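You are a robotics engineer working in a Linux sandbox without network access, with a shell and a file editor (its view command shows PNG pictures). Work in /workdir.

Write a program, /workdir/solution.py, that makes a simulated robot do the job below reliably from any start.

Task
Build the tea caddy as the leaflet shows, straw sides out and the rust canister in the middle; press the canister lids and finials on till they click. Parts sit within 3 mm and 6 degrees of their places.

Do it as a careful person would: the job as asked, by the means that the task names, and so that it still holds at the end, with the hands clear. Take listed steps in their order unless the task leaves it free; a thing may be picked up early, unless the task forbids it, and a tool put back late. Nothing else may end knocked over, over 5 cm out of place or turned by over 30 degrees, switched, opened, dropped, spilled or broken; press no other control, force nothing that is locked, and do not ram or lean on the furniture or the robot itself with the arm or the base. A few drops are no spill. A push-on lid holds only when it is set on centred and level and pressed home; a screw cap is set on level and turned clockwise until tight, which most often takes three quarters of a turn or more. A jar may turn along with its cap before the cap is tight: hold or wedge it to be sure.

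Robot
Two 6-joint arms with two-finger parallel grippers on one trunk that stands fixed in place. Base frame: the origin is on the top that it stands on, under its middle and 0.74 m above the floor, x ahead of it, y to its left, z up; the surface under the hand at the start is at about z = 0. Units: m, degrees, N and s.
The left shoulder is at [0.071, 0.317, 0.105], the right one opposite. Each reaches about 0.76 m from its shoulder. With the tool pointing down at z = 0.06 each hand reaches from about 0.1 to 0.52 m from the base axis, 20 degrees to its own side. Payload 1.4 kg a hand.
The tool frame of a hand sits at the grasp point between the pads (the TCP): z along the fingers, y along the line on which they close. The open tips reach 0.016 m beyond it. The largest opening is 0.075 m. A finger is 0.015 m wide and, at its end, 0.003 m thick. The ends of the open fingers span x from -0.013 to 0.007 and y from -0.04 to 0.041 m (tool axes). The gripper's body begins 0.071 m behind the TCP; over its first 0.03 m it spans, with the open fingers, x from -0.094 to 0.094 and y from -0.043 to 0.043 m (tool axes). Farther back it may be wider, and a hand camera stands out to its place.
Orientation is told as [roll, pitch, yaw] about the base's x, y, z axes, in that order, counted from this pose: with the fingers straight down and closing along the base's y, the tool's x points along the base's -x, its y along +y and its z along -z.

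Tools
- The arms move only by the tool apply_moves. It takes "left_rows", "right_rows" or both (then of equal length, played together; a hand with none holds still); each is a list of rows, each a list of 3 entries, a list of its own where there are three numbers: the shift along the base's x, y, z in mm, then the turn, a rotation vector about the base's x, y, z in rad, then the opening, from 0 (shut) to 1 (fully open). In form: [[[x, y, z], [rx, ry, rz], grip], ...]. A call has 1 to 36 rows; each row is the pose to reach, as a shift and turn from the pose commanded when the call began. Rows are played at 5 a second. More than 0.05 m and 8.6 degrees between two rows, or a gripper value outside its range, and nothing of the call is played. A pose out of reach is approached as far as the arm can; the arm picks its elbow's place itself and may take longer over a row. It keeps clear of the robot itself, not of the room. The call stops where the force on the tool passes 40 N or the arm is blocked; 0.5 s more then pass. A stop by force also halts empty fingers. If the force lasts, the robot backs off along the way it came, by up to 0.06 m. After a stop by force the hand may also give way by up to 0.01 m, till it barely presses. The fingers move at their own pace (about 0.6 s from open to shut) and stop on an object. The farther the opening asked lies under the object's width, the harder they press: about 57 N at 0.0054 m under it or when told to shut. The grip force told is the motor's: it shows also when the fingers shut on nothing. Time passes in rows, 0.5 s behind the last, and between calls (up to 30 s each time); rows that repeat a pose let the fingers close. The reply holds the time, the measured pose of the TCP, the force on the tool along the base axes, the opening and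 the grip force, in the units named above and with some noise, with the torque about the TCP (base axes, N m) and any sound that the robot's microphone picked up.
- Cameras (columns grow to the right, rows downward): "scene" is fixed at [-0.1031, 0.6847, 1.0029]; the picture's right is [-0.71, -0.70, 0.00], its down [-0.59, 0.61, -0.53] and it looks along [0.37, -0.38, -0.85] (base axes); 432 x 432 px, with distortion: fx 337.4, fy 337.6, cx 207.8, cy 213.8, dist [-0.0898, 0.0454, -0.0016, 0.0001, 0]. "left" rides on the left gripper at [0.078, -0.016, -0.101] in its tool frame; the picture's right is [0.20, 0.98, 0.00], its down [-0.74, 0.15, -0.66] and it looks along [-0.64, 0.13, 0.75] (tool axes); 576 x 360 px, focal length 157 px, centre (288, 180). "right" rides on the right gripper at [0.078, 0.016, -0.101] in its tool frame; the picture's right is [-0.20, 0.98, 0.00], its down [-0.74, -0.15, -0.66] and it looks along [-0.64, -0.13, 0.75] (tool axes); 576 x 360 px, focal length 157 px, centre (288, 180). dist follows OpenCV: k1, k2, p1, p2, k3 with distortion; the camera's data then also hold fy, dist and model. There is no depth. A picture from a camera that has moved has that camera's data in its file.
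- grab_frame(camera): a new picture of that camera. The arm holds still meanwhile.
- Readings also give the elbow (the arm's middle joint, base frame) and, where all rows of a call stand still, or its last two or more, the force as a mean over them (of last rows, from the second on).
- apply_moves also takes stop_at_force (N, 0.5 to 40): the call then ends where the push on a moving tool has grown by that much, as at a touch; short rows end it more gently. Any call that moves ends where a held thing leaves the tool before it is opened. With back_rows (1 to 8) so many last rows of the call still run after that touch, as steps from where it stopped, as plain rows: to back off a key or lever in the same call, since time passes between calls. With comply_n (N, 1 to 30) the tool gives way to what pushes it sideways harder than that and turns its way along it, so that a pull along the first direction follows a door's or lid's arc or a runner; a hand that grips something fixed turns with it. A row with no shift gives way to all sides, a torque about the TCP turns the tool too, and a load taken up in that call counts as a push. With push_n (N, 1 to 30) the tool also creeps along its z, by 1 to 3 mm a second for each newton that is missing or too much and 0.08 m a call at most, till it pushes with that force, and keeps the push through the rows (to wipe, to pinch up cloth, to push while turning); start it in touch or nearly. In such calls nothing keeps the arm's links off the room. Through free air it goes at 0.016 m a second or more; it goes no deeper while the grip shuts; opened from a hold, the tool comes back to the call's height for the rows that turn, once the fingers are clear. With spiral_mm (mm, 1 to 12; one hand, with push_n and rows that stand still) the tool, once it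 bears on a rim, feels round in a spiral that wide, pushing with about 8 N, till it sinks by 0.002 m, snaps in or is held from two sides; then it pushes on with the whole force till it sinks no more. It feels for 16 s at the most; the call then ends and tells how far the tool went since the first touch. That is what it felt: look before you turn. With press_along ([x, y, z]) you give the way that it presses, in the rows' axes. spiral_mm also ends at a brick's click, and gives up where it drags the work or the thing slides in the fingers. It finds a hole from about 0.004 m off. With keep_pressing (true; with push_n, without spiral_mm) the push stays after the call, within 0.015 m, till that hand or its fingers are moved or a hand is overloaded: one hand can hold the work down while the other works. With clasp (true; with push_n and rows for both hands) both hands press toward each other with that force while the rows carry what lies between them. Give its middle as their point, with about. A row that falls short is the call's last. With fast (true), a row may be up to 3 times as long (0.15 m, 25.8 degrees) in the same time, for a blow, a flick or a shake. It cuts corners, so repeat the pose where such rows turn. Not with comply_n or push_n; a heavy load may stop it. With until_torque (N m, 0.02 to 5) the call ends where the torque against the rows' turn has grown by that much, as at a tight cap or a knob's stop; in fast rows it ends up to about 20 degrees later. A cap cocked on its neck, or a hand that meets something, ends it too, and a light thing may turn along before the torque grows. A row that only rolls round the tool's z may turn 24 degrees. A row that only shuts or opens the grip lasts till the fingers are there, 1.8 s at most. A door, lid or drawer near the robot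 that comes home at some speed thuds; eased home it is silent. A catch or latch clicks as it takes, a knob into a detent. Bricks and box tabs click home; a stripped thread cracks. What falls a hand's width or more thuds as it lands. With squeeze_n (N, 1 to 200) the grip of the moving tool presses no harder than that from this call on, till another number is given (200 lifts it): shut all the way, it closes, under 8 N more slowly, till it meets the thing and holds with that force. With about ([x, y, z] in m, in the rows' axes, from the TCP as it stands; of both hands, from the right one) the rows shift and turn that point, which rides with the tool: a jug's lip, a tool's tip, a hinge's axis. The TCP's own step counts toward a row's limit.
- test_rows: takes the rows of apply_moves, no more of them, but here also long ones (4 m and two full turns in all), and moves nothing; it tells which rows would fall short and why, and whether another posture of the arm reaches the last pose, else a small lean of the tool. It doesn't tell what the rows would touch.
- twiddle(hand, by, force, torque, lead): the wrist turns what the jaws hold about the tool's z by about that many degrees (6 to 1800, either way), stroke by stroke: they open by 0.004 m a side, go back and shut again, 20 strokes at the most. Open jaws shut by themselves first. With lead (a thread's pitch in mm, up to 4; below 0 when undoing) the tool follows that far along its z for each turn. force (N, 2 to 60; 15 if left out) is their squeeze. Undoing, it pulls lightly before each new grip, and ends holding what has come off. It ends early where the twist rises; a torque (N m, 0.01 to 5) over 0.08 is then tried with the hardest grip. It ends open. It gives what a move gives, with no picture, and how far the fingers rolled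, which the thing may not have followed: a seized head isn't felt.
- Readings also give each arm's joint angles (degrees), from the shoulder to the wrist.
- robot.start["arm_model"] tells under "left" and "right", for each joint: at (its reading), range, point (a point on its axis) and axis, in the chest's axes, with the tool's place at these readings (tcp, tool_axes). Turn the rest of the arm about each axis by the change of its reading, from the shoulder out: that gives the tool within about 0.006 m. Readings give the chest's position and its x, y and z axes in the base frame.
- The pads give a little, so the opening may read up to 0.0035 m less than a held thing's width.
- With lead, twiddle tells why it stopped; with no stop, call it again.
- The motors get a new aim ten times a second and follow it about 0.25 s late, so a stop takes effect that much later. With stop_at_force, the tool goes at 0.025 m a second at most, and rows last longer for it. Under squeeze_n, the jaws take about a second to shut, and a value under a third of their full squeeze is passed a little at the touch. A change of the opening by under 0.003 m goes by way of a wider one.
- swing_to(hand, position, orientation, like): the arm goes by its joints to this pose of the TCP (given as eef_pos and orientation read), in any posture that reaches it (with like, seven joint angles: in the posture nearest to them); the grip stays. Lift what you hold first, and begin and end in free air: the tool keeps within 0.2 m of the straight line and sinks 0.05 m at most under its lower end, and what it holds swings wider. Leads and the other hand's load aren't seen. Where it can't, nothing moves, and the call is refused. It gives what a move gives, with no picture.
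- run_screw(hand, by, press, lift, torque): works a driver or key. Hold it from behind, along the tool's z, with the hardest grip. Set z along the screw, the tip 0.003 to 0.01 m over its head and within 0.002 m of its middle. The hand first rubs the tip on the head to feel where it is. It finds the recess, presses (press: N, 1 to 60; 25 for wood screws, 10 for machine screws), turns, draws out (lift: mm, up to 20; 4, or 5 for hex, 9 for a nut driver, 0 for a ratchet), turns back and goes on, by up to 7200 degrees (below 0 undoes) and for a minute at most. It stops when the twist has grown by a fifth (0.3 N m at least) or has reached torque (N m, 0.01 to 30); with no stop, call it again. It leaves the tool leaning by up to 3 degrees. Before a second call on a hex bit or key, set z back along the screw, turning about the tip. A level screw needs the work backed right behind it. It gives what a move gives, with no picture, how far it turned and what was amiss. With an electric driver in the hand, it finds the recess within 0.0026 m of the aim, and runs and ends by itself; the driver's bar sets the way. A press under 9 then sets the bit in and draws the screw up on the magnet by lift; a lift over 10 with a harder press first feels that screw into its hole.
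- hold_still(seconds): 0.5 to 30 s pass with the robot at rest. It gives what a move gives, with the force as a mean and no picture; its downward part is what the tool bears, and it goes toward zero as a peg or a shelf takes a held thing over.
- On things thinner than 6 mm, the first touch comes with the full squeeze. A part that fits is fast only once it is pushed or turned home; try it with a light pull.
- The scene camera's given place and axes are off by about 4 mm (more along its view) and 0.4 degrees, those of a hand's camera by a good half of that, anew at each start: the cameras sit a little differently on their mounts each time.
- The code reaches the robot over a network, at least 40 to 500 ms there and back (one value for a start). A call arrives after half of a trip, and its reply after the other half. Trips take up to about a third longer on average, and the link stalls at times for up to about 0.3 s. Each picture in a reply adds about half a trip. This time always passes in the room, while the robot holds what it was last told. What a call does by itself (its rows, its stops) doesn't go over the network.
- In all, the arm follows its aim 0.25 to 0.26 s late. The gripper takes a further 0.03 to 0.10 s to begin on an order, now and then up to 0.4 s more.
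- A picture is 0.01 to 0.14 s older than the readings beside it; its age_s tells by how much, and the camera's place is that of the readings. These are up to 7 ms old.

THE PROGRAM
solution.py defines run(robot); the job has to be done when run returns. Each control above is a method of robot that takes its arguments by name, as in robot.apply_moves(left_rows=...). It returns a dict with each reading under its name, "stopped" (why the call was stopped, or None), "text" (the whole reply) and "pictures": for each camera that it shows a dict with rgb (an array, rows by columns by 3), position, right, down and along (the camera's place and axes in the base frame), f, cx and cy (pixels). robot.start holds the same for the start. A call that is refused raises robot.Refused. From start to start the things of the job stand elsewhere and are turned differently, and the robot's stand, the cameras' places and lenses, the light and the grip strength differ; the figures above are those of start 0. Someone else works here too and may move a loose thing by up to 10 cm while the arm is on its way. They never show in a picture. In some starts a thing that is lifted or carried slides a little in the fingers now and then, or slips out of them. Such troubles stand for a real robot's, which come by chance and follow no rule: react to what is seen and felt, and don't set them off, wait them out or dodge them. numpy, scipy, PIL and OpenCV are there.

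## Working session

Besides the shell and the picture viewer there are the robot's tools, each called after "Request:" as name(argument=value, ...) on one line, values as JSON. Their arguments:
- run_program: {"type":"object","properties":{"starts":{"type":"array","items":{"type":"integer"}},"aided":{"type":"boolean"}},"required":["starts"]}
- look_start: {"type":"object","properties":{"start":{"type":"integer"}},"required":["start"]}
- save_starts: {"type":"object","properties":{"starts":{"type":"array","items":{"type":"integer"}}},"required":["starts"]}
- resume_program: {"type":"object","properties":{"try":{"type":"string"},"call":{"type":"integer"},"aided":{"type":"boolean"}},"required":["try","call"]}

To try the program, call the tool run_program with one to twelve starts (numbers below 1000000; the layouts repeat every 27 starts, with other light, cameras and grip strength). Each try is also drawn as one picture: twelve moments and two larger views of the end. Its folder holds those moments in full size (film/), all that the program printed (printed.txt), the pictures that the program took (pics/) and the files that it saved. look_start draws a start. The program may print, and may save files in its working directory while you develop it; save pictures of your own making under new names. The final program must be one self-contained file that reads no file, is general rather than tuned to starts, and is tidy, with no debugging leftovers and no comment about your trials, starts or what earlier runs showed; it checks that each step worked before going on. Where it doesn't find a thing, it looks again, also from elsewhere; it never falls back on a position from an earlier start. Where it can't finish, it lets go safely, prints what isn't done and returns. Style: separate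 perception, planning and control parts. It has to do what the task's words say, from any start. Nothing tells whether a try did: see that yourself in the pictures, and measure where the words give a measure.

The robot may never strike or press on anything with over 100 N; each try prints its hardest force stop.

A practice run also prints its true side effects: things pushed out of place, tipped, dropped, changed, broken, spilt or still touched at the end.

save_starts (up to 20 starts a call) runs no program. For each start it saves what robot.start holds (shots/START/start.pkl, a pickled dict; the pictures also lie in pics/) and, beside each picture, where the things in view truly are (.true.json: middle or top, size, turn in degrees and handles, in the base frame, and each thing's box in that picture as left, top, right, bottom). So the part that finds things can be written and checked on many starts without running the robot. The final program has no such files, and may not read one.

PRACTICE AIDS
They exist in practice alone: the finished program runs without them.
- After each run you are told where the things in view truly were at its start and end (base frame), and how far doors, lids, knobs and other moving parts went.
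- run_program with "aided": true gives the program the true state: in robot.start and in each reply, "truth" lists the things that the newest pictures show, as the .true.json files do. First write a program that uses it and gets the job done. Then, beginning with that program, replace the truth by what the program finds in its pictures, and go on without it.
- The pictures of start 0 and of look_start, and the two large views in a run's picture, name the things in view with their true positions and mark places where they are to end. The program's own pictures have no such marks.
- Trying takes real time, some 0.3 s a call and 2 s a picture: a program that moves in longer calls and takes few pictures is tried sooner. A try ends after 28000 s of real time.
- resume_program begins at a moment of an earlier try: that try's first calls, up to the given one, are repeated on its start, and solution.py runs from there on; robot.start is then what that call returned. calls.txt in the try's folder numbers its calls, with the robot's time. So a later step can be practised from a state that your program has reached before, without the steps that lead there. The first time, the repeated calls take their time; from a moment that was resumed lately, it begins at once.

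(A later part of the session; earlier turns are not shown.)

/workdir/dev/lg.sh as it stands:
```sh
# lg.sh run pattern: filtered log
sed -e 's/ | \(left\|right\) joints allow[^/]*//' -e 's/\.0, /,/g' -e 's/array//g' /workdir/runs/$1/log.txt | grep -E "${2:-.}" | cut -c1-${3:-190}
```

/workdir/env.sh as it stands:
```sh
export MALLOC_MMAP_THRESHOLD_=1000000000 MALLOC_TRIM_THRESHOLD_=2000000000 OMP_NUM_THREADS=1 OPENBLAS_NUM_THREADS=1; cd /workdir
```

Request:
run_program(starts=[0,3])

```text
start 0: the program ran to its end; ended at 728 s after 414 calls; force stops 0; side effects: caddy panel3 is still touched; picture: runs/014_start0/film.png
truly, at the start (base frame, m): caddy plinth middle [0.337, 0.208, 0.048], turned -24.0 degrees; teal tea canister middle [0.248, 0.655, 0.021], turned 79.0 degrees; rust tea canister middle [0.473, 0.558, 0.021], turned -1.0 degrees; golden tea canister middle [0.466, 0.636, 0.021], turned -29.0 degrees; grooved post middle [0.167, 0.587, 0.03], turned 61.0 degrees; grooved post middle [0.352, 0.724, 0.03], turned -54.0 degrees; grooved post middle [0.627, 0.568, 0.03], turned -30.0 degrees; grooved post middle [0.278, 0.373, 0.03], turned 7.0 degrees; short straw panel middle [0.199, 0.467, 0.035], turned -78.0 degrees; short straw panel middle [0.238, 0.476, 0.035], turned -78.0 degrees; long straw panel middle [0.277, 0.484, 0.035], turned -78.0 degrees; long straw panel middle [0.316, 0.492, 0.035], turned -78.0 degrees; caddy collar middle [0.302, -0.051, 0.005], turned -91.0 degrees; sunburst lid middle [0.45, -0.014, 0.016], turned -88.0 degrees; canister lid middle [0.328, -0.205, 0.006], turned 166.0 degrees; canister lid middle [0.57, -0.1, 0.006], turned -73.0 degrees
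truly, at the end (base frame, m): caddy plinth middle [0.337, 0.208, 0.048], turned -24.0 degrees; grooved post middle [0.389, 0.129, 0.048], turned -113.0 degrees; grooved post middle [0.43, 0.22, 0.048], turned -116.0 degrees; grooved post middle [0.284, 0.286, 0.048], turned -24.0 degrees; short straw panel middle [0.199, 0.467, 0.035], turned -78.0 degrees; short straw panel middle [0.238, 0.476, 0.035], turned -78.0 degrees; long straw panel middle [0.277, 0.483, 0.058], turned -77.0 degrees; long straw panel middle [0.316, 0.492, 0.035], turned -78.0 degrees; caddy collar middle [0.302, -0.051, 0.005], turned -91.0 degrees; sunburst lid middle [0.45, -0.014, 0.016], turned -88.0 degrees; canister lid middle [0.38, 0.189, 0.061], turned 122.0 degrees; brass finial middle [0.369, 0.425, 0.012], turned -69.0 degrees; panel rack middle [0.257, 0.48, 0.009], turned -78.0 degrees; thick pale wedge middle [0.295, -0.577, 0.009], turned 178.0 degrees; thin dark wedge middle [0.295, -0.647, 0.005], turned 2.0 degrees; thin dark wedge middle [0.295, -0.717, 0.005], turned -180.0 degrees
1579, in set_down
  File "/workdir/dev/_all.py", line 1631, in approach
  File "/workdir/dev/_all.py", line 1609, in tool
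  File "/workdir/dev/_all.py", line 1227, in entry
  File "/workdir/dev/_all.py", line 52, in apply
ValueError: operands could not be broadcast together with shapes (4,3) (3,4)

start 3: the program ran to its end; ended at 809 s after 552 calls; force stops 0; side effects: caddy panel3 is still touched; picture: runs/014_start3/film.png
truly, at the start (base frame, m): caddy plinth middle [0.34, 0.23, 0.048], turned -90.0 degrees; teal tea canister middle [0.361, 0.682, 0.021], turned -61.0 degrees; rust tea canister middle [0.512, 0.736, 0.021], turned 90.0 degrees; golden tea canister middle [0.064, 0.619, 0.021], turned 0.0 degrees; grooved post middle [0.606, 0.597, 0.03], turned 116.0 degrees; grooved post middle [0.443, 0.515, 0.03], turned -119.0 degrees; grooved post middle [0.499, 0.324, 0.03], turned -73.0 degrees; grooved post middle [0.343, 0.374, 0.03], turned 72.0 degrees; short straw panel middle [0.249, 0.503, 0.035], turned -87.0 degrees; short straw panel middle [0.289, 0.505, 0.035], turned -87.0 degrees; long straw panel middle [0.329, 0.507, 0.035], turned -87.0 degrees; long straw panel middle [0.369, 0.509, 0.035], turned -87.0 degrees; caddy collar middle [0.241, -0.042, 0.005], turned -83.0 degrees; sunburst lid middle [0.556, -0.012, 0.016], turned 11.0 degrees; canister lid middle [0.455, -0.144, 0.006], turned -60.0 degrees; canister lid middle [0.295, -0.294, 0.006], turned 21.0 degrees
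truly, at the end (base frame, m): caddy plinth middle [0.34, 0.23, 0.048], turned -90.0 degrees; teal tea canister middle [0.34, 0.182, 0.039], turned 179.0 degrees; rust tea canister middle [0.34, 0.231, 0.039], turned -16.0 degrees; golden tea canister middle [0.341, 0.277, 0.039], turned -45.0 degrees; grooved post middle [0.29, 0.15, 0.048], turned 90.0 degrees; grooved post middle [0.39, 0.15, 0.048], turned -180.0 degrees; grooved post middle [0.39, 0.31, 0.048], turned -89.0 degrees; grooved post middle [0.29, 0.31, 0.048], turned 90.0 degrees; short straw panel middle [0.249, 0.503, 0.035], turned -87.0 degrees; short straw panel middle [0.289, 0.505, 0.035], turned -87.0 degrees; long straw panel middle [0.329, 0.508, 0.056], turned -87.0 degrees; long straw panel middle [0.369, 0.509, 0.035], turned -87.0 degrees; caddy collar middle [0.241, -0.042, 0.005], turned -83.0 degrees; sunburst lid middle [0.556, -0.012, 0.016], turned 11.0 degrees; canister lid middle [0.341, 0.277, 0.061], turned -14.0 degrees; canister lid middle [0.34, 0.231, 0.061], turned 110.0 degrees
1579, in set_down
  File "/workdir/dev/_all.py", line 1631, in approach
  File "/workdir/dev/_all.py", line 1609, in tool
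  File "/workdir/dev/_all.py", line 1227, in entry
  File "/workdir/dev/_all.py", line 52, in apply
ValueError: operands could not be broadcast together with shapes (4,3) (3,4)
```

```bash
cd /workdir; . ./env.sh; bash dev/lg.sh 014_start0 "move|TROUBLE|off seat|found|shifted|slipped|stuck|snap|skip|halted|checkp|looking" 150; echo; bash dev/lg.sh 014_start3 "move|TROUBLE|off seat|found|shifted|slipped|stuck|snap|skip|halted|checkp|looking" 150
```

```text
26 found 23
== checkpoint 26 t=66 cpu=35 real=101
move ('left', 'teal canister', ([239,660, -0.0]), 'to', ([372,194, 18.0]), '', 'cost 0.1 lean 0')
50 off seat [ 0.2  0.3  0.1 -0.1 -0.2  0.1]
== checkpoint 50 t=133 cpu=40 real=178
move ('left', 'rust canister', ([464,563,  0.0]), 'to', ([329,213, 18.0]), '', 'cost 0.4 lean 10')
74 off seat [ 0.7  0.1  0.0  0.6  0.3 -0.1]
== checkpoint 74 t=172 cpu=45 real=235
move ('left', 'golden canister', ([457,641,  0.0]), 'to', ([286,233, 18.0]), '', 'cost 1.3 lean 15')
92 slipped? True
96 stuck     err [-0.6  0.1 -0.2  0.0  0.0 -0.0] F [-3  2  2] w 38.8 seen True 0.61/0.24/1/n56 in [-2.9  0.0 25.8] sd [0.4 0.2 0.6] pl True miss teal 
99 slipped? True
104 stuck     err [-1.2  1.3  1.0  0.0  0.0  0.1] F [0 0 3] w 38.8 seen False 0.41/0.29/0/n61 in [ 1.3  0.1 25.9] sd [0.5 0.3 0.6] pl True miss golden
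107 slipped? True
117 off seat [ 0.7  0.0 -0.6  0.2 -1.3 -0.1]
== checkpoint 117 t=231 cpu=53 real=343
move ('left', 'canister lid', ([ 321,-198,  -0.0]), 'to', ([286,233, 55.0]), '', 'cost 2.6 lean 25')
134 down 5.2  err [ 0.5 -0.6 -4.9  0.0 -0.3  0.2] F [1 1 2] w 41.0/ heard: snap
139 off seat [-0.3  0.4 -0.1 -0.5 -0.3  0.1]
== checkpoint 139 t=269 cpu=61 real=401
move ('right', 'canister lid', ([ 455,-262,   0.0]), 'to', ([140,  0,  0.0]), 'relay', 'cost 3.0 lean 0')
162 off seat [-0.4  0.4  0.1  0.2  0.0 -0.1]
== checkpoint 162 t=310 cpu=67 real=459
move ('left', 'canister lid', ([140,  0,  0.0]), 'to', ([372,195, 55.0]), '', 'cost 0.0 lean 0')
180 press 4   err [-0.4  0.3 -1.1 -0.1 -0.1 -0.0] F [2 0 5] w 41.7/ heard: snap
185 off seat [-0.3  0.3 -0.1 -0.1  0.1  0.0]
== checkpoint 185 t=353 cpu=73 real=524
move ('right', 'canister lid', ([561,-93,  0.0]), 'to', ([140,  0,  0.0]), 'relay', 'cost 4.0 lean 20')
208 off seat [ 0.2 -0.6 -1.8 -0.0 -0.1  0.1]
== checkpoint 208 t=394 cpu=76 real=581
move ('left', 'canister lid', ([140, -1, -2.0]), 'to', ([329,214, 55.0]), '', 'cost 0.0 lean 0')
231 stuck     err [ 0.4  0.2 -1.0  0.1  0.0 -0.0] F [-1  0  2] w 41.6 seen True 0.88/0.42/0/n34 in [ 0.9  0.0 19.5] sd [0.4 0.2 0.5] pl True
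237 press 4   err [ 0.7 -0.2 -1.5 -0.1  0.1 -0.1] F [-2  0  3] w 41.6/ heard: snap
242 off seat [ 0.6  0.3 -0.9 -0.1  0.1 -0.1]
== checkpoint 242 t=446 cpu=81 real=659
move ('left', 'post', ([158,591, -0.0]), 'to', ([235,201, 16.0]), '', 'cost 0.1 lean 5')
267 off seat [-0.2  0.0  0.8  0.0  0.1  0.1]
== checkpoint 267 t=486 cpu=86 real=723
move ('left', 'post', ([269,378,  0.0]), 'to', ([277,292, 16.0]), '', 'cost 0.1 lean 5')
288 stuck     err [-0.0  0.1 -0.3 -0.0 -0.3  0.1] F [-2  0  1] w 23.2 seen True 0.84/0.59/0/n106 in [ 2.8 -0.1 43.1] sd [0.4 0.2 0.5] pl True miss rus
301 off seat [ 1.0  0.4  2.2 -0.1  0.1  0.0]
== checkpoint 301 t=535 cpu=93 real=812
move ('left', 'post', ([343,729,  0.0]), 'to', ([382,134, 16.0]), '', 'cost 1.5 lean 20')
307 shifted? post False
307 shifted? post True
328 off seat [ 0.4  0.2  1.5 -0.0  0.5  0.3]
== checkpoint 328 t=581 cpu=97 real=889
move ('left', 'post', ([618,569,  0.0]), 'to', ([422,226, 16.0]), '', 'cost 7.3 lean 40')
334 shifted? post True
338 TROUBLE the post is not where it was
345 found again post at [619.3 565.6   0.9] from [621.5 566.5]
== checkpoint 345 t=619 cpu=107 real=939
move ('left', 'post', ([619,566,  1.0]), 'to', ([200, 80,  0.0]), 'relay', 'cost 10.6 lean 45')
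371 off seat [ 0.3 -0.7 -0.7 -0.4 -0.3  0.3]
== checkpoint 371 t=666 cpu=118 real=1017
move ('left', 'post', ([201, 80, -1.0]), 'to', ([422,226, 16.0]), '', 'cost 0.4 lean 10')
403 off seat [ 1.1  0.4  2.1 -0.0  0.4  0.2]
== checkpoint 403 t=710 cpu=123 real=1106
move ('left', 'long panel', ([268,489,  5.0]), 'to', ([350,259, 16.0]), '', 'cost 0.2 lean 5')

26 found 23
== checkpoint 26 t=63 cpu=41 real=104
move ('left', 'teal canister', ([363,681,  0.0]), 'to', ([342,183, 18.0]), '', 'cost 0.7 lean 5')
52 off seat [-0.1  0.6 -0.7 -0.2 -0.5 -0.1]
== checkpoint 52 t=137 cpu=46 real=192
move ('left', 'rust canister', ([514,735,  1.0]), 'to', ([342,230, 18.0]), '', 'cost 6.7 lean 40')
76 off seat [-0.6  0.3  1.0 -1.0 -0.8  0.1]
== checkpoint 76 t=176 cpu=51 real=255
move ('left', 'golden canister', ([ 66,618, -1.0]), 'to', ([342,277, 18.0]), '', 'cost 0.1 lean 0')
99 off seat [ 0.2 -1.0 -0.5  0.6 -0.1  0.1]
== checkpoint 99 t=214 cpu=56 real=314
move ('right', 'canister lid', ([ 526,-302,   0.0]), 'to', ([342,183, 55.0]), '', 'cost 3.4 lean 30')
122 press 4   err [ 0.3 -1.0 -2.3 -0.3 -0.1 -0.1] F [0 0 3] w 41.6/ heard: snap
127 off seat [ 0.6  0.6 -1.3  0.5  0.5 -0.2]
== checkpoint 127 t=260 cpu=63 real=385
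move ('right', 'canister lid', ([ 457,-143,  -0.0]), 'to', ([140,-80,  0.0]), 'relay', 'cost 3.1 lean 0')
147 off seat [ 0.6 -0.6  0.3 -0.2  0.1 -0.1]
== checkpoint 147 t=294 cpu=71 real=436
move ('left', 'canister lid', ([141,-81,  0.0]), 'to', ([344,278, 55.0]), '', 'cost 0.0 lean 0')
166 press 4   err [-0.1 -0.1 -1.2  0.0  0.2  0.3] F [-1  0  2] w 42.0/ heard: snap
171 off seat [-0.4 -0.2 -0.6 -0.1  0.1  0.3]
== checkpoint 171 t=337 cpu=78 real=502
move ('right', 'canister lid', ([ 298,-294,  -0.0]), 'to', ([140,-80,  0.0]), 'relay', 'cost 3.1 lean 0')
193 off seat [ 0.5  0.6 -0.3 -0.1  0.1  0.0]
== checkpoint 193 t=369 cpu=81 real=547
move ('left', 'canister lid', ([141,-79, -0.0]), 'to', ([342,230, 55.0]), '', 'cost 0.1 lean 0')
215 stuck     err [ 1.6  0.8 -0.9  0.3 -0.6  0.1] F [0 0 2] w 41.3 seen True 0.68/0.22/0/n37 in [ 0.9  0.1 18.2] sd [0.3 0.3 0.5] pl True miss golden 
225 stuck     err [-0.2 -0.1  0.0  0.1 -0.1  0.1] F [0 2 3] w 41.3 seen True 0.77/0.26/0/n35 in [ 1.0  0.1 17.9] sd [0.2 0.3 0.5] pl True miss golden 
231 stuck     err [-0.3 -0.1  0.1  0.2  0.1 -0.1] F [0 0 3] w 41.3 seen True 0.77/0.26/0/n35 in [ 1.1  0.1 17.7] sd [0.2 0.3 0.5] pl True miss golden 
238 stuck     err [0.5 0.9 0.4 0.1 0.0 0.7] F [ 2 -1  3] w 41.3 seen True 0.72/0.25/0/n36 in [ 1.2  0.1 17.5] sd [0.2 0.2 0.5] pl True miss golden can
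245 stuck     err [-0.7  1.8  0.4  0.5 -0.5 -0.6] F [0 1 2] w 41.3 seen True 0.66/0.23/0/n50 in [ 1.3  0.1 17.4] sd [0.2 0.2 0.4] pl True miss golden 
253 stuck     err [ 0.3 -0.9  0.6 -0.1  0.1 -0.1] F [-2  1  1] w 41.3 seen True 0.84/0.25/0/n31 in [ 1.3  0.0 17.3] sd [0.2 0.2 0.4] pl True miss gold
261 stuck     err [-0.2  1.5  0.7  0.0  0.1  0.6] F [-2  0  1] w 41.5 seen True 0.74/0.30/0/n39 in [ 1.3  0.0 17.3] sd [0.2 0.2 0.4] pl True miss gold
269 stuck     err [-2.8 -1.2  0.7  0.1 -0.2 -0.6] F [1 0 3] w 41.5 seen True 0.82/0.34/0/n34 in [ 1.4  0.0 17.3] sd [0.2 0.2 0.4] pl True miss golden 
276 stuck     err [ 2.6 -0.4  0.7 -0.1 -0.0  0.1] F [-6  0  1] w 41.5 seen True 0.76/0.27/0/n33 in [ 1.4  0.0 17.2] sd [0.2 0.2 0.4] pl True miss gold
283 stuck     err [-1.9  1.9  0.3  0.0 -0.2  0.7] F [0 1 2] w 41.5 seen True 0.78/0.33/0/n49 in [ 1.4  0.0 17.2] sd [0.2 0.2 0.4] pl True miss golden 
290 stuck     err [ 0.1 -2.1  0.8  0.1 -0.3 -0.6] F [1 0 4] w 41.5 seen True 0.83/0.27/0/n30 in [ 1.4  0.0 17.2] sd [0.2 0.2 0.4] pl True miss golden 
297 stuck     err [ 1.9  1.4  0.9 -0.0 -0.2  0.1] F [-1  1  1] w 41.5 seen True 0.78/0.29/0/n36 in [ 1.4 -0.0 17.2] sd [0.2 0.2 0.4] pl True miss gold
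305 stuck     err [-1.4 -1.0  0.7  0.1 -0.3  0.4] F [-2  2  1] w 41.5 seen True 0.74/0.29/0/n34 in [ 1.5 -0.0 17.2] sd [0.2 0.2 0.4] pl True miss gold
305 TROUBLE the canister lid does not go in
316 off seat [-0.1  0.5 -0.2  0.3  0.3  0.1]
== checkpoint 316 t=508 cpu=98 real=827
move ('left', 'canister lid', ([240,100, -0.0]), 'to', ([341,230, 55.0]), '', 'cost 0.1 lean 0')
336 stuck     err [-0.4  0.3 -0.2  0.2 -0.2 -0.1] F [ 0 -1  2] w 41.4 seen True 0.77/0.28/0/n39 in [ 1.4  0.0 18.0] sd [0.2 0.3 0.5] pl True miss gold
344 stuck     err [-0.3  1.1  0.0  0.3 -0.1  0.3] F [-1 -1  5] w 41.4 seen True 0.70/0.30/0/n46 in [ 1.5  0.0 17.8] sd [0.2 0.3 0.5] pl True miss gold
350 stuck     err [-0.5 -1.3  0.5 -0.0 -0.3 -0.1] F [0 0 2] w 41.4 seen True 0.79/0.24/0/n33 in [ 1.6  0.0 17.6] sd [0.2 0.3 0.5] pl True miss golden 
357 stuck     err [ 0.4  0.8  0.6  0.0 -0.0  0.4] F [0 0 3] w 41.4 seen True 0.79/0.25/0/n38 in [ 1.7 -0.0 17.5] sd [0.2 0.2 0.5] pl True miss golden 
363 stuck     err [-1.3  1.2  0.2  0.2 -0.3 -0.5] F [1 0 3] w 41.4 seen True 0.80/0.33/0/n51 in [ 1.7 -0.0 17.4] sd [0.2 0.2 0.4] pl True miss golden 
370 stuck     err [-0.3 -0.0  0.7  0.1 -0.0  0.0] F [-1  0  2] w 41.4 seen True 0.83/0.25/0/n36 in [ 1.8 -0.0 17.3] sd [0.2 0.2 0.4] pl True miss gold
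378 stuck     err [ 1.1  1.9 -1.5  0.1 -0.5  0.4] F [0 0 2] w 41.4 seen True 0.71/0.26/0/n45 in [ 1.8 -0.0 17.2] sd [0.2 0.2 0.4] pl True miss golden 
385 stuck     err [-2.2 -0.5  0.5  0.2  0.1 -0.5] F [0 0 2] w 41.3 seen True 0.79/0.30/0/n38 in [ 1.8 -0.0 17.2] sd [0.2 0.2 0.4] pl True miss golden 
392 stuck     err [ 1.0  1.0  1.1 -0.0  0.0  0.1] F [-1  0  2] w 41.3 seen True 0.76/0.24/0/n37 in [ 1.9 -0.0 17.1] sd [0.2 0.2 0.4] pl True miss gold
398 stuck     err [-1.9  2.1  0.3  0.1 -0.2  0.5] F [1 0 4] w 41.3 seen True 0.73/0.32/0/n51 in [ 1.9 -0.1 17.1] sd [0.2 0.2 0.4] pl True miss golden 
404 stuck     err [-1.0 -1.8  0.9  0.1  0.0 -0.7] F [ 5 -1  5] w 41.3 seen True 0.81/0.24/0/n32 in [ 1.9 -0.1 17.1] sd [0.2 0.2 0.4] pl True miss gold
412 down -2   err [-0.2  2.1  0.8  0.1  0.0  0.1] F [2 0 3] w 41.3/ heard: snap
417 off seat [-1.7 -0.3  1.3 -0.5  0.3 -0.0]
== checkpoint 417 t=614 cpu=114 real=1057
move ('left', 'post', ([345,374, -0.0]), 'to', ([292,311, 16.0]), '', 'cost 0.1 lean 5')
439 stuck     err [-0.3  0.4 -0.4  0.0 -0.1  0.1] F [0 1 3] w 23.1 seen True 0.74/0.59/0/n124 in [ 4.4 -0.1 44.3] sd [0.4 0.2 0.5] pl True miss golden
452 off seat [-0.0  1.3  2.3  0.3 -0.2  0.6]
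== checkpoint 452 t=660 cpu=121 real=1145
move ('left', 'post', ([499,325,  0.0]), 'to', ([392,310, 16.0]), '', 'cost 0.4 lean 10')
481 off seat [-0.2  0.4  2.5 -0.7 -0.3  0.9]
== checkpoint 481 t=698 cpu=127 real=1214
move ('left', 'post', ([444,516,  0.0]), 'to', ([392,150, 16.0]), '', 'cost 0.4 lean 10')
510 off seat [0.6 0.4 2.0 0.2 0.0 0.4]
== checkpoint 510 t=738 cpu=131 real=1292
move ('left', 'post', ([607,598,  1.0]), 'to', ([292,150, 16.0]), '', 'cost 7.4 lean 40')
540 off seat [ 0.3  1.4  1.1 -0.2 -0.8 -0.0]
== checkpoint 540 t=792 cpu=141 real=1404
move ('left', 'long panel', ([331,508,  5.0]), 'to', ([292,231, 16.0]), '', 'cost 0.5 lean 5')
```

```bash
cd /workdir; . ./env.sh; cat dev/ov.py; ls runs/014_start3/ov | tr '\n' ' '; bash dev/lg.sh 014_start3 . 200 | awk '$1>=193 && $1<=240'; python dev/ov.py 014_start3 207 210 215 225 404 417
```

```text
# ov.py run n n n ... : tile overlays
from dv import *
import glob
run=sys.argv[1]; ims=[]
for a in sys.argv[2:]:
    if 'start' in a: run=a; continue
    ims.append(cv2.imread(f'/workdir/runs/{run}/ov/{int(a):04d}.jpg'))
tile([cv2.resize(i,(520,520),interpolation=cv2.INTER_AREA) for i in ims if i is not None],3,'/workdir/v/a.png')
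0029.jpg 0031.jpg 0033.jpg 0040.jpg 0042.jpg 0045.jpg 0049.jpg 0052.jpg 0054.jpg 0056.jpg 0058.jpg 0064.jpg 0066.jpg 0069.jpg 0073.jpg 0076.jpg 0078.jpg 0080.jpg 0082.jpg 0087.jpg 0089.jpg 0092.jpg 0096.jpg 0099.jpg 0102.jpg 0104.jpg 0106.jpg 0112.jpg 0114.jpg 0117.jpg 0124.jpg 0127.jpg 0129.jpg 0131.jpg 0133.jpg 0137.jpg 0139.jpg 0144.jpg 0147.jpg 0150.jpg 0152.jpg 0154.jpg 0159.jpg 0161.jpg 0164.jpg 0168.jpg 0171.jpg 0174.jpg 0176.jpg 0178.jpg 0183.jpg 0185.jpg 0190.jpg 0193.jpg 0196.jpg 0198.jpg 0200.jpg 0206.jpg 0208.jpg 0211.jpg 0215.jpg 0218.jpg 0225.jpg 0228.jpg 0231.jpg 0234.jpg 0238.jpg 0241.jpg 0245.jpg 0248.jpg 0253.jpg 0256.jpg 0261.jpg 0264.jpg 0269.jpg 0272.jpg 0276.jpg 0279.jpg 0283.jpg 0286.jpg 0290.jpg 0293.jpg 0297.jpg 0300.jpg 0305.jpg 0308.jpg 0313.jpg 0316.jpg 0318.jpg 0320.jpg 0322.jpg 0327.jpg 0329.jpg 0332.jpg 0336.jpg 0339.jpg 0344.jpg 0347.jpg 0350.jpg 0353.jpg 0357.jpg 0360.jpg 0363.jpg 0366.jpg 0370.jpg 0373.jpg 0378.jpg 0381.jpg 0385.jpg 0388.jpg 0392.jpg 0395.jpg 0398.jpg 0401.jpg 0404.jpg 0407.jpg 0414.jpg 0417.jpg 0419.jpg 0421.jpg 0423.jpg 0428.jpg 0430.jpg 0433.jpg 0439.jpg 0442.jpg 0449.jpg 0452.jpg 0454.jpg 0456.jpg 0458.jpg 0463.jpg 0465.jpg 0468.jpg 0478.jpg 0481.jpg 0483.jpg 0485.jpg 0487.jpg 0492.jpg 0494.jpg 0497.jpg 0507.jpg 0510.jpg 0512.jpg 0514.jpg 0516.jpg 0521.jpg 0524.jpg 0527.jpg 0537.jpg 0540.jpg 0542.jpg 0544.jpg 0546.jpg 0552.jpg 193 left      err [0.0 0.0 0.0 0.0 0.0 0.0] F [ 1  1 -1] w 48.4 seen True 0.95/0.83/0/n57
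193 off seat [ 0.5  0.6 -0.3 -0.1  0.1  0.0]
196 above     err [0.0 0.0 0.0 0.0 0.0 0.0] F [ 0  2 -1] w 55.7 seen True 1.00/0.98/1/n37
198 take      err [-1.3 -1.3  1.1 -0.4 -0.4 -0.2] F [0 0 0] w 55.7 seen True 0.98/0.90/1/n54
200 take0     err [-1.8 -0.0  0.9  0.1 -0.1 -0.2] F [ 0 -2  2] w 55.7 seen True 0.94/0.70/1/n67
203 gripped   err [ 0.2 -1.8  0.9 -0.1 -0.1  0.2] F [ 0 -1  0] w 41.3
206 lifted    err [0.0 0.0 0.0 0.0 0.0 0.0] F [ 0  1 -2] w 41.3 seen True 0.90/0.63/6/n58 in [ 0.7  0.1 18.7] sd [0.4 0.4 0.6] pl None
208 above     err [0.0 0.0 0.0 0.0 0.0 0.0] F [-5  1 -3] w 41.3 seen True 0.74/0.63/0/n38 in [ 0.7  0.1 18.7] sd [0.3 0.4 0.7] pl True miss golden canister
211 entry     err [-0.0  0.4  0.7  0.1 -0.0  0.3] F [3 0 1] w 41.3 seen True 0.84/0.27/0/n32 in [ 0.8  0.1 18.4] sd [0.3 0.3 0.6] pl True miss golden canister
212 entry2    err [-0.1  0.6  0.2  0.1  0.0  0.0] F [1 0 0] w 41.3
213 down 5.2  err [ 1.9  0.7 -1.6  0.2 -0.6  0.2] F [1 0 6] w 41.3
214 press 3   err [ 1.7  0.5  3.8  0.2 -0.6  0.1] F [0 0 2] w 41.3
215 stuck     err [ 1.6  0.8 -0.9  0.3 -0.6  0.1] F [0 0 2] w 41.3 seen True 0.68/0.22/0/n37 in [ 0.9  0.1 18.2] sd [0.3 0.3 0.5] pl True miss golden canister
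218 entry     err [-0.7 -0.9 -0.8  0.0  0.1  0.0] F [0 0 0] w 41.3 seen True 0.83/0.27/0/n30 in [ 0.9  0.1 18.0] sd [0.3 0.3 0.5] pl True miss golden canister
222 entry2    err [ 0.0 -0.9  0.2 -0.0 -0.1 -0.0] F [ 2 -2  0] w 41.3
223 down 5.2  err [-0.2 -0.4  0.1  0.1 -0.2 -0.0] F [ 0 -1  4] w 41.3
224 press 3   err [-0.3 -0.6  5.0  0.1 -0.1  0.0] F [0 2 3] w 41.3
225 stuck     err [-0.2 -0.1  0.0  0.1 -0.1  0.1] F [0 2 3] w 41.3 seen True 0.77/0.26/0/n35 in [ 1.0  0.1 17.9] sd [0.2 0.3 0.5] pl True miss golden canister
228 entry     err [ 0.2  0.3 -0.3  0.1  0.1  0.3] F [-3  2 -1] w 41.3 seen True 0.81/0.28/0/n31 in [ 1.1  0.1 17.8] sd [0.2 0.3 0.5] pl True miss golden canister
228 entry2    err [0.2 0.3 0.7 0.1 0.1 0.3] F [-3  2 -1] w 41.3 seen True 0.81/0.28/0/n31 in [ 1.1  0.1 17.8] sd [0.2 0.3 0.5] pl True miss golden canister
229 down 5.2  err [-0.1 -0.4  0.1  0.1 -0.0 -0.1] F [2 0 5] w 41.3
230 press 3   err [-0.1 -0.3  5.3  0.2  0.0 -0.1] F [0 0 3] w 41.3
231 stuck     err [-0.3 -0.1  0.1  0.2  0.1 -0.1] F [0 0 3] w 41.3 seen True 0.77/0.26/0/n35 in [ 1.1  0.1 17.7] sd [0.2 0.3 0.5] pl True miss golden canister
234 entry     err [-1.1 -2.0 -0.6 -0.1  0.2 -0.5] F [-2  1 -1] w 41.3 seen True 0.86/0.27/0/n29 in [ 1.1  0.1 17.6] sd [0.2 0.3 0.5] pl True miss golden canister
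235 entry2    err [-0.5  0.1  0.1  0.0  0.0  0.2] F [ 5 -3  0] w 41.3
236 down 5.2  err [ 0.8  0.6  0.2  0.1 -0.1  0.6] F [ 2 -2  7] w 41.3
237 press 3   err [ 0.6  0.4  5.6 -0.0  0.0  0.7] F [ 2 -1  3] w 41.3
238 stuck     err [0.5 0.9 0.4 0.1 0.0 0.7] F [ 2 -1  3] w 41.3 seen True 0.72/0.25/0/n36 in [ 1.2  0.1 17.5] sd [0.2 0.2 0.5] pl True miss golden canister[ WARN:0@0.707] global loadsave.cpp:275 findDecoder imread_('/workdir/runs/014_start3/ov/0207.jpg'): can't open/read file: check file path/integrity
[ WARN:0@0.707] global loadsave.cpp:275 findDecoder imread_('/workdir/runs/014_start3/ov/0210.jpg'): can't open/read file: check file path/integrity
```

```bash
cd /workdir; . ./env.sh; python dev/ov.py 014_start3 200 208 211 225 404 417
```

```text
(no output)
```

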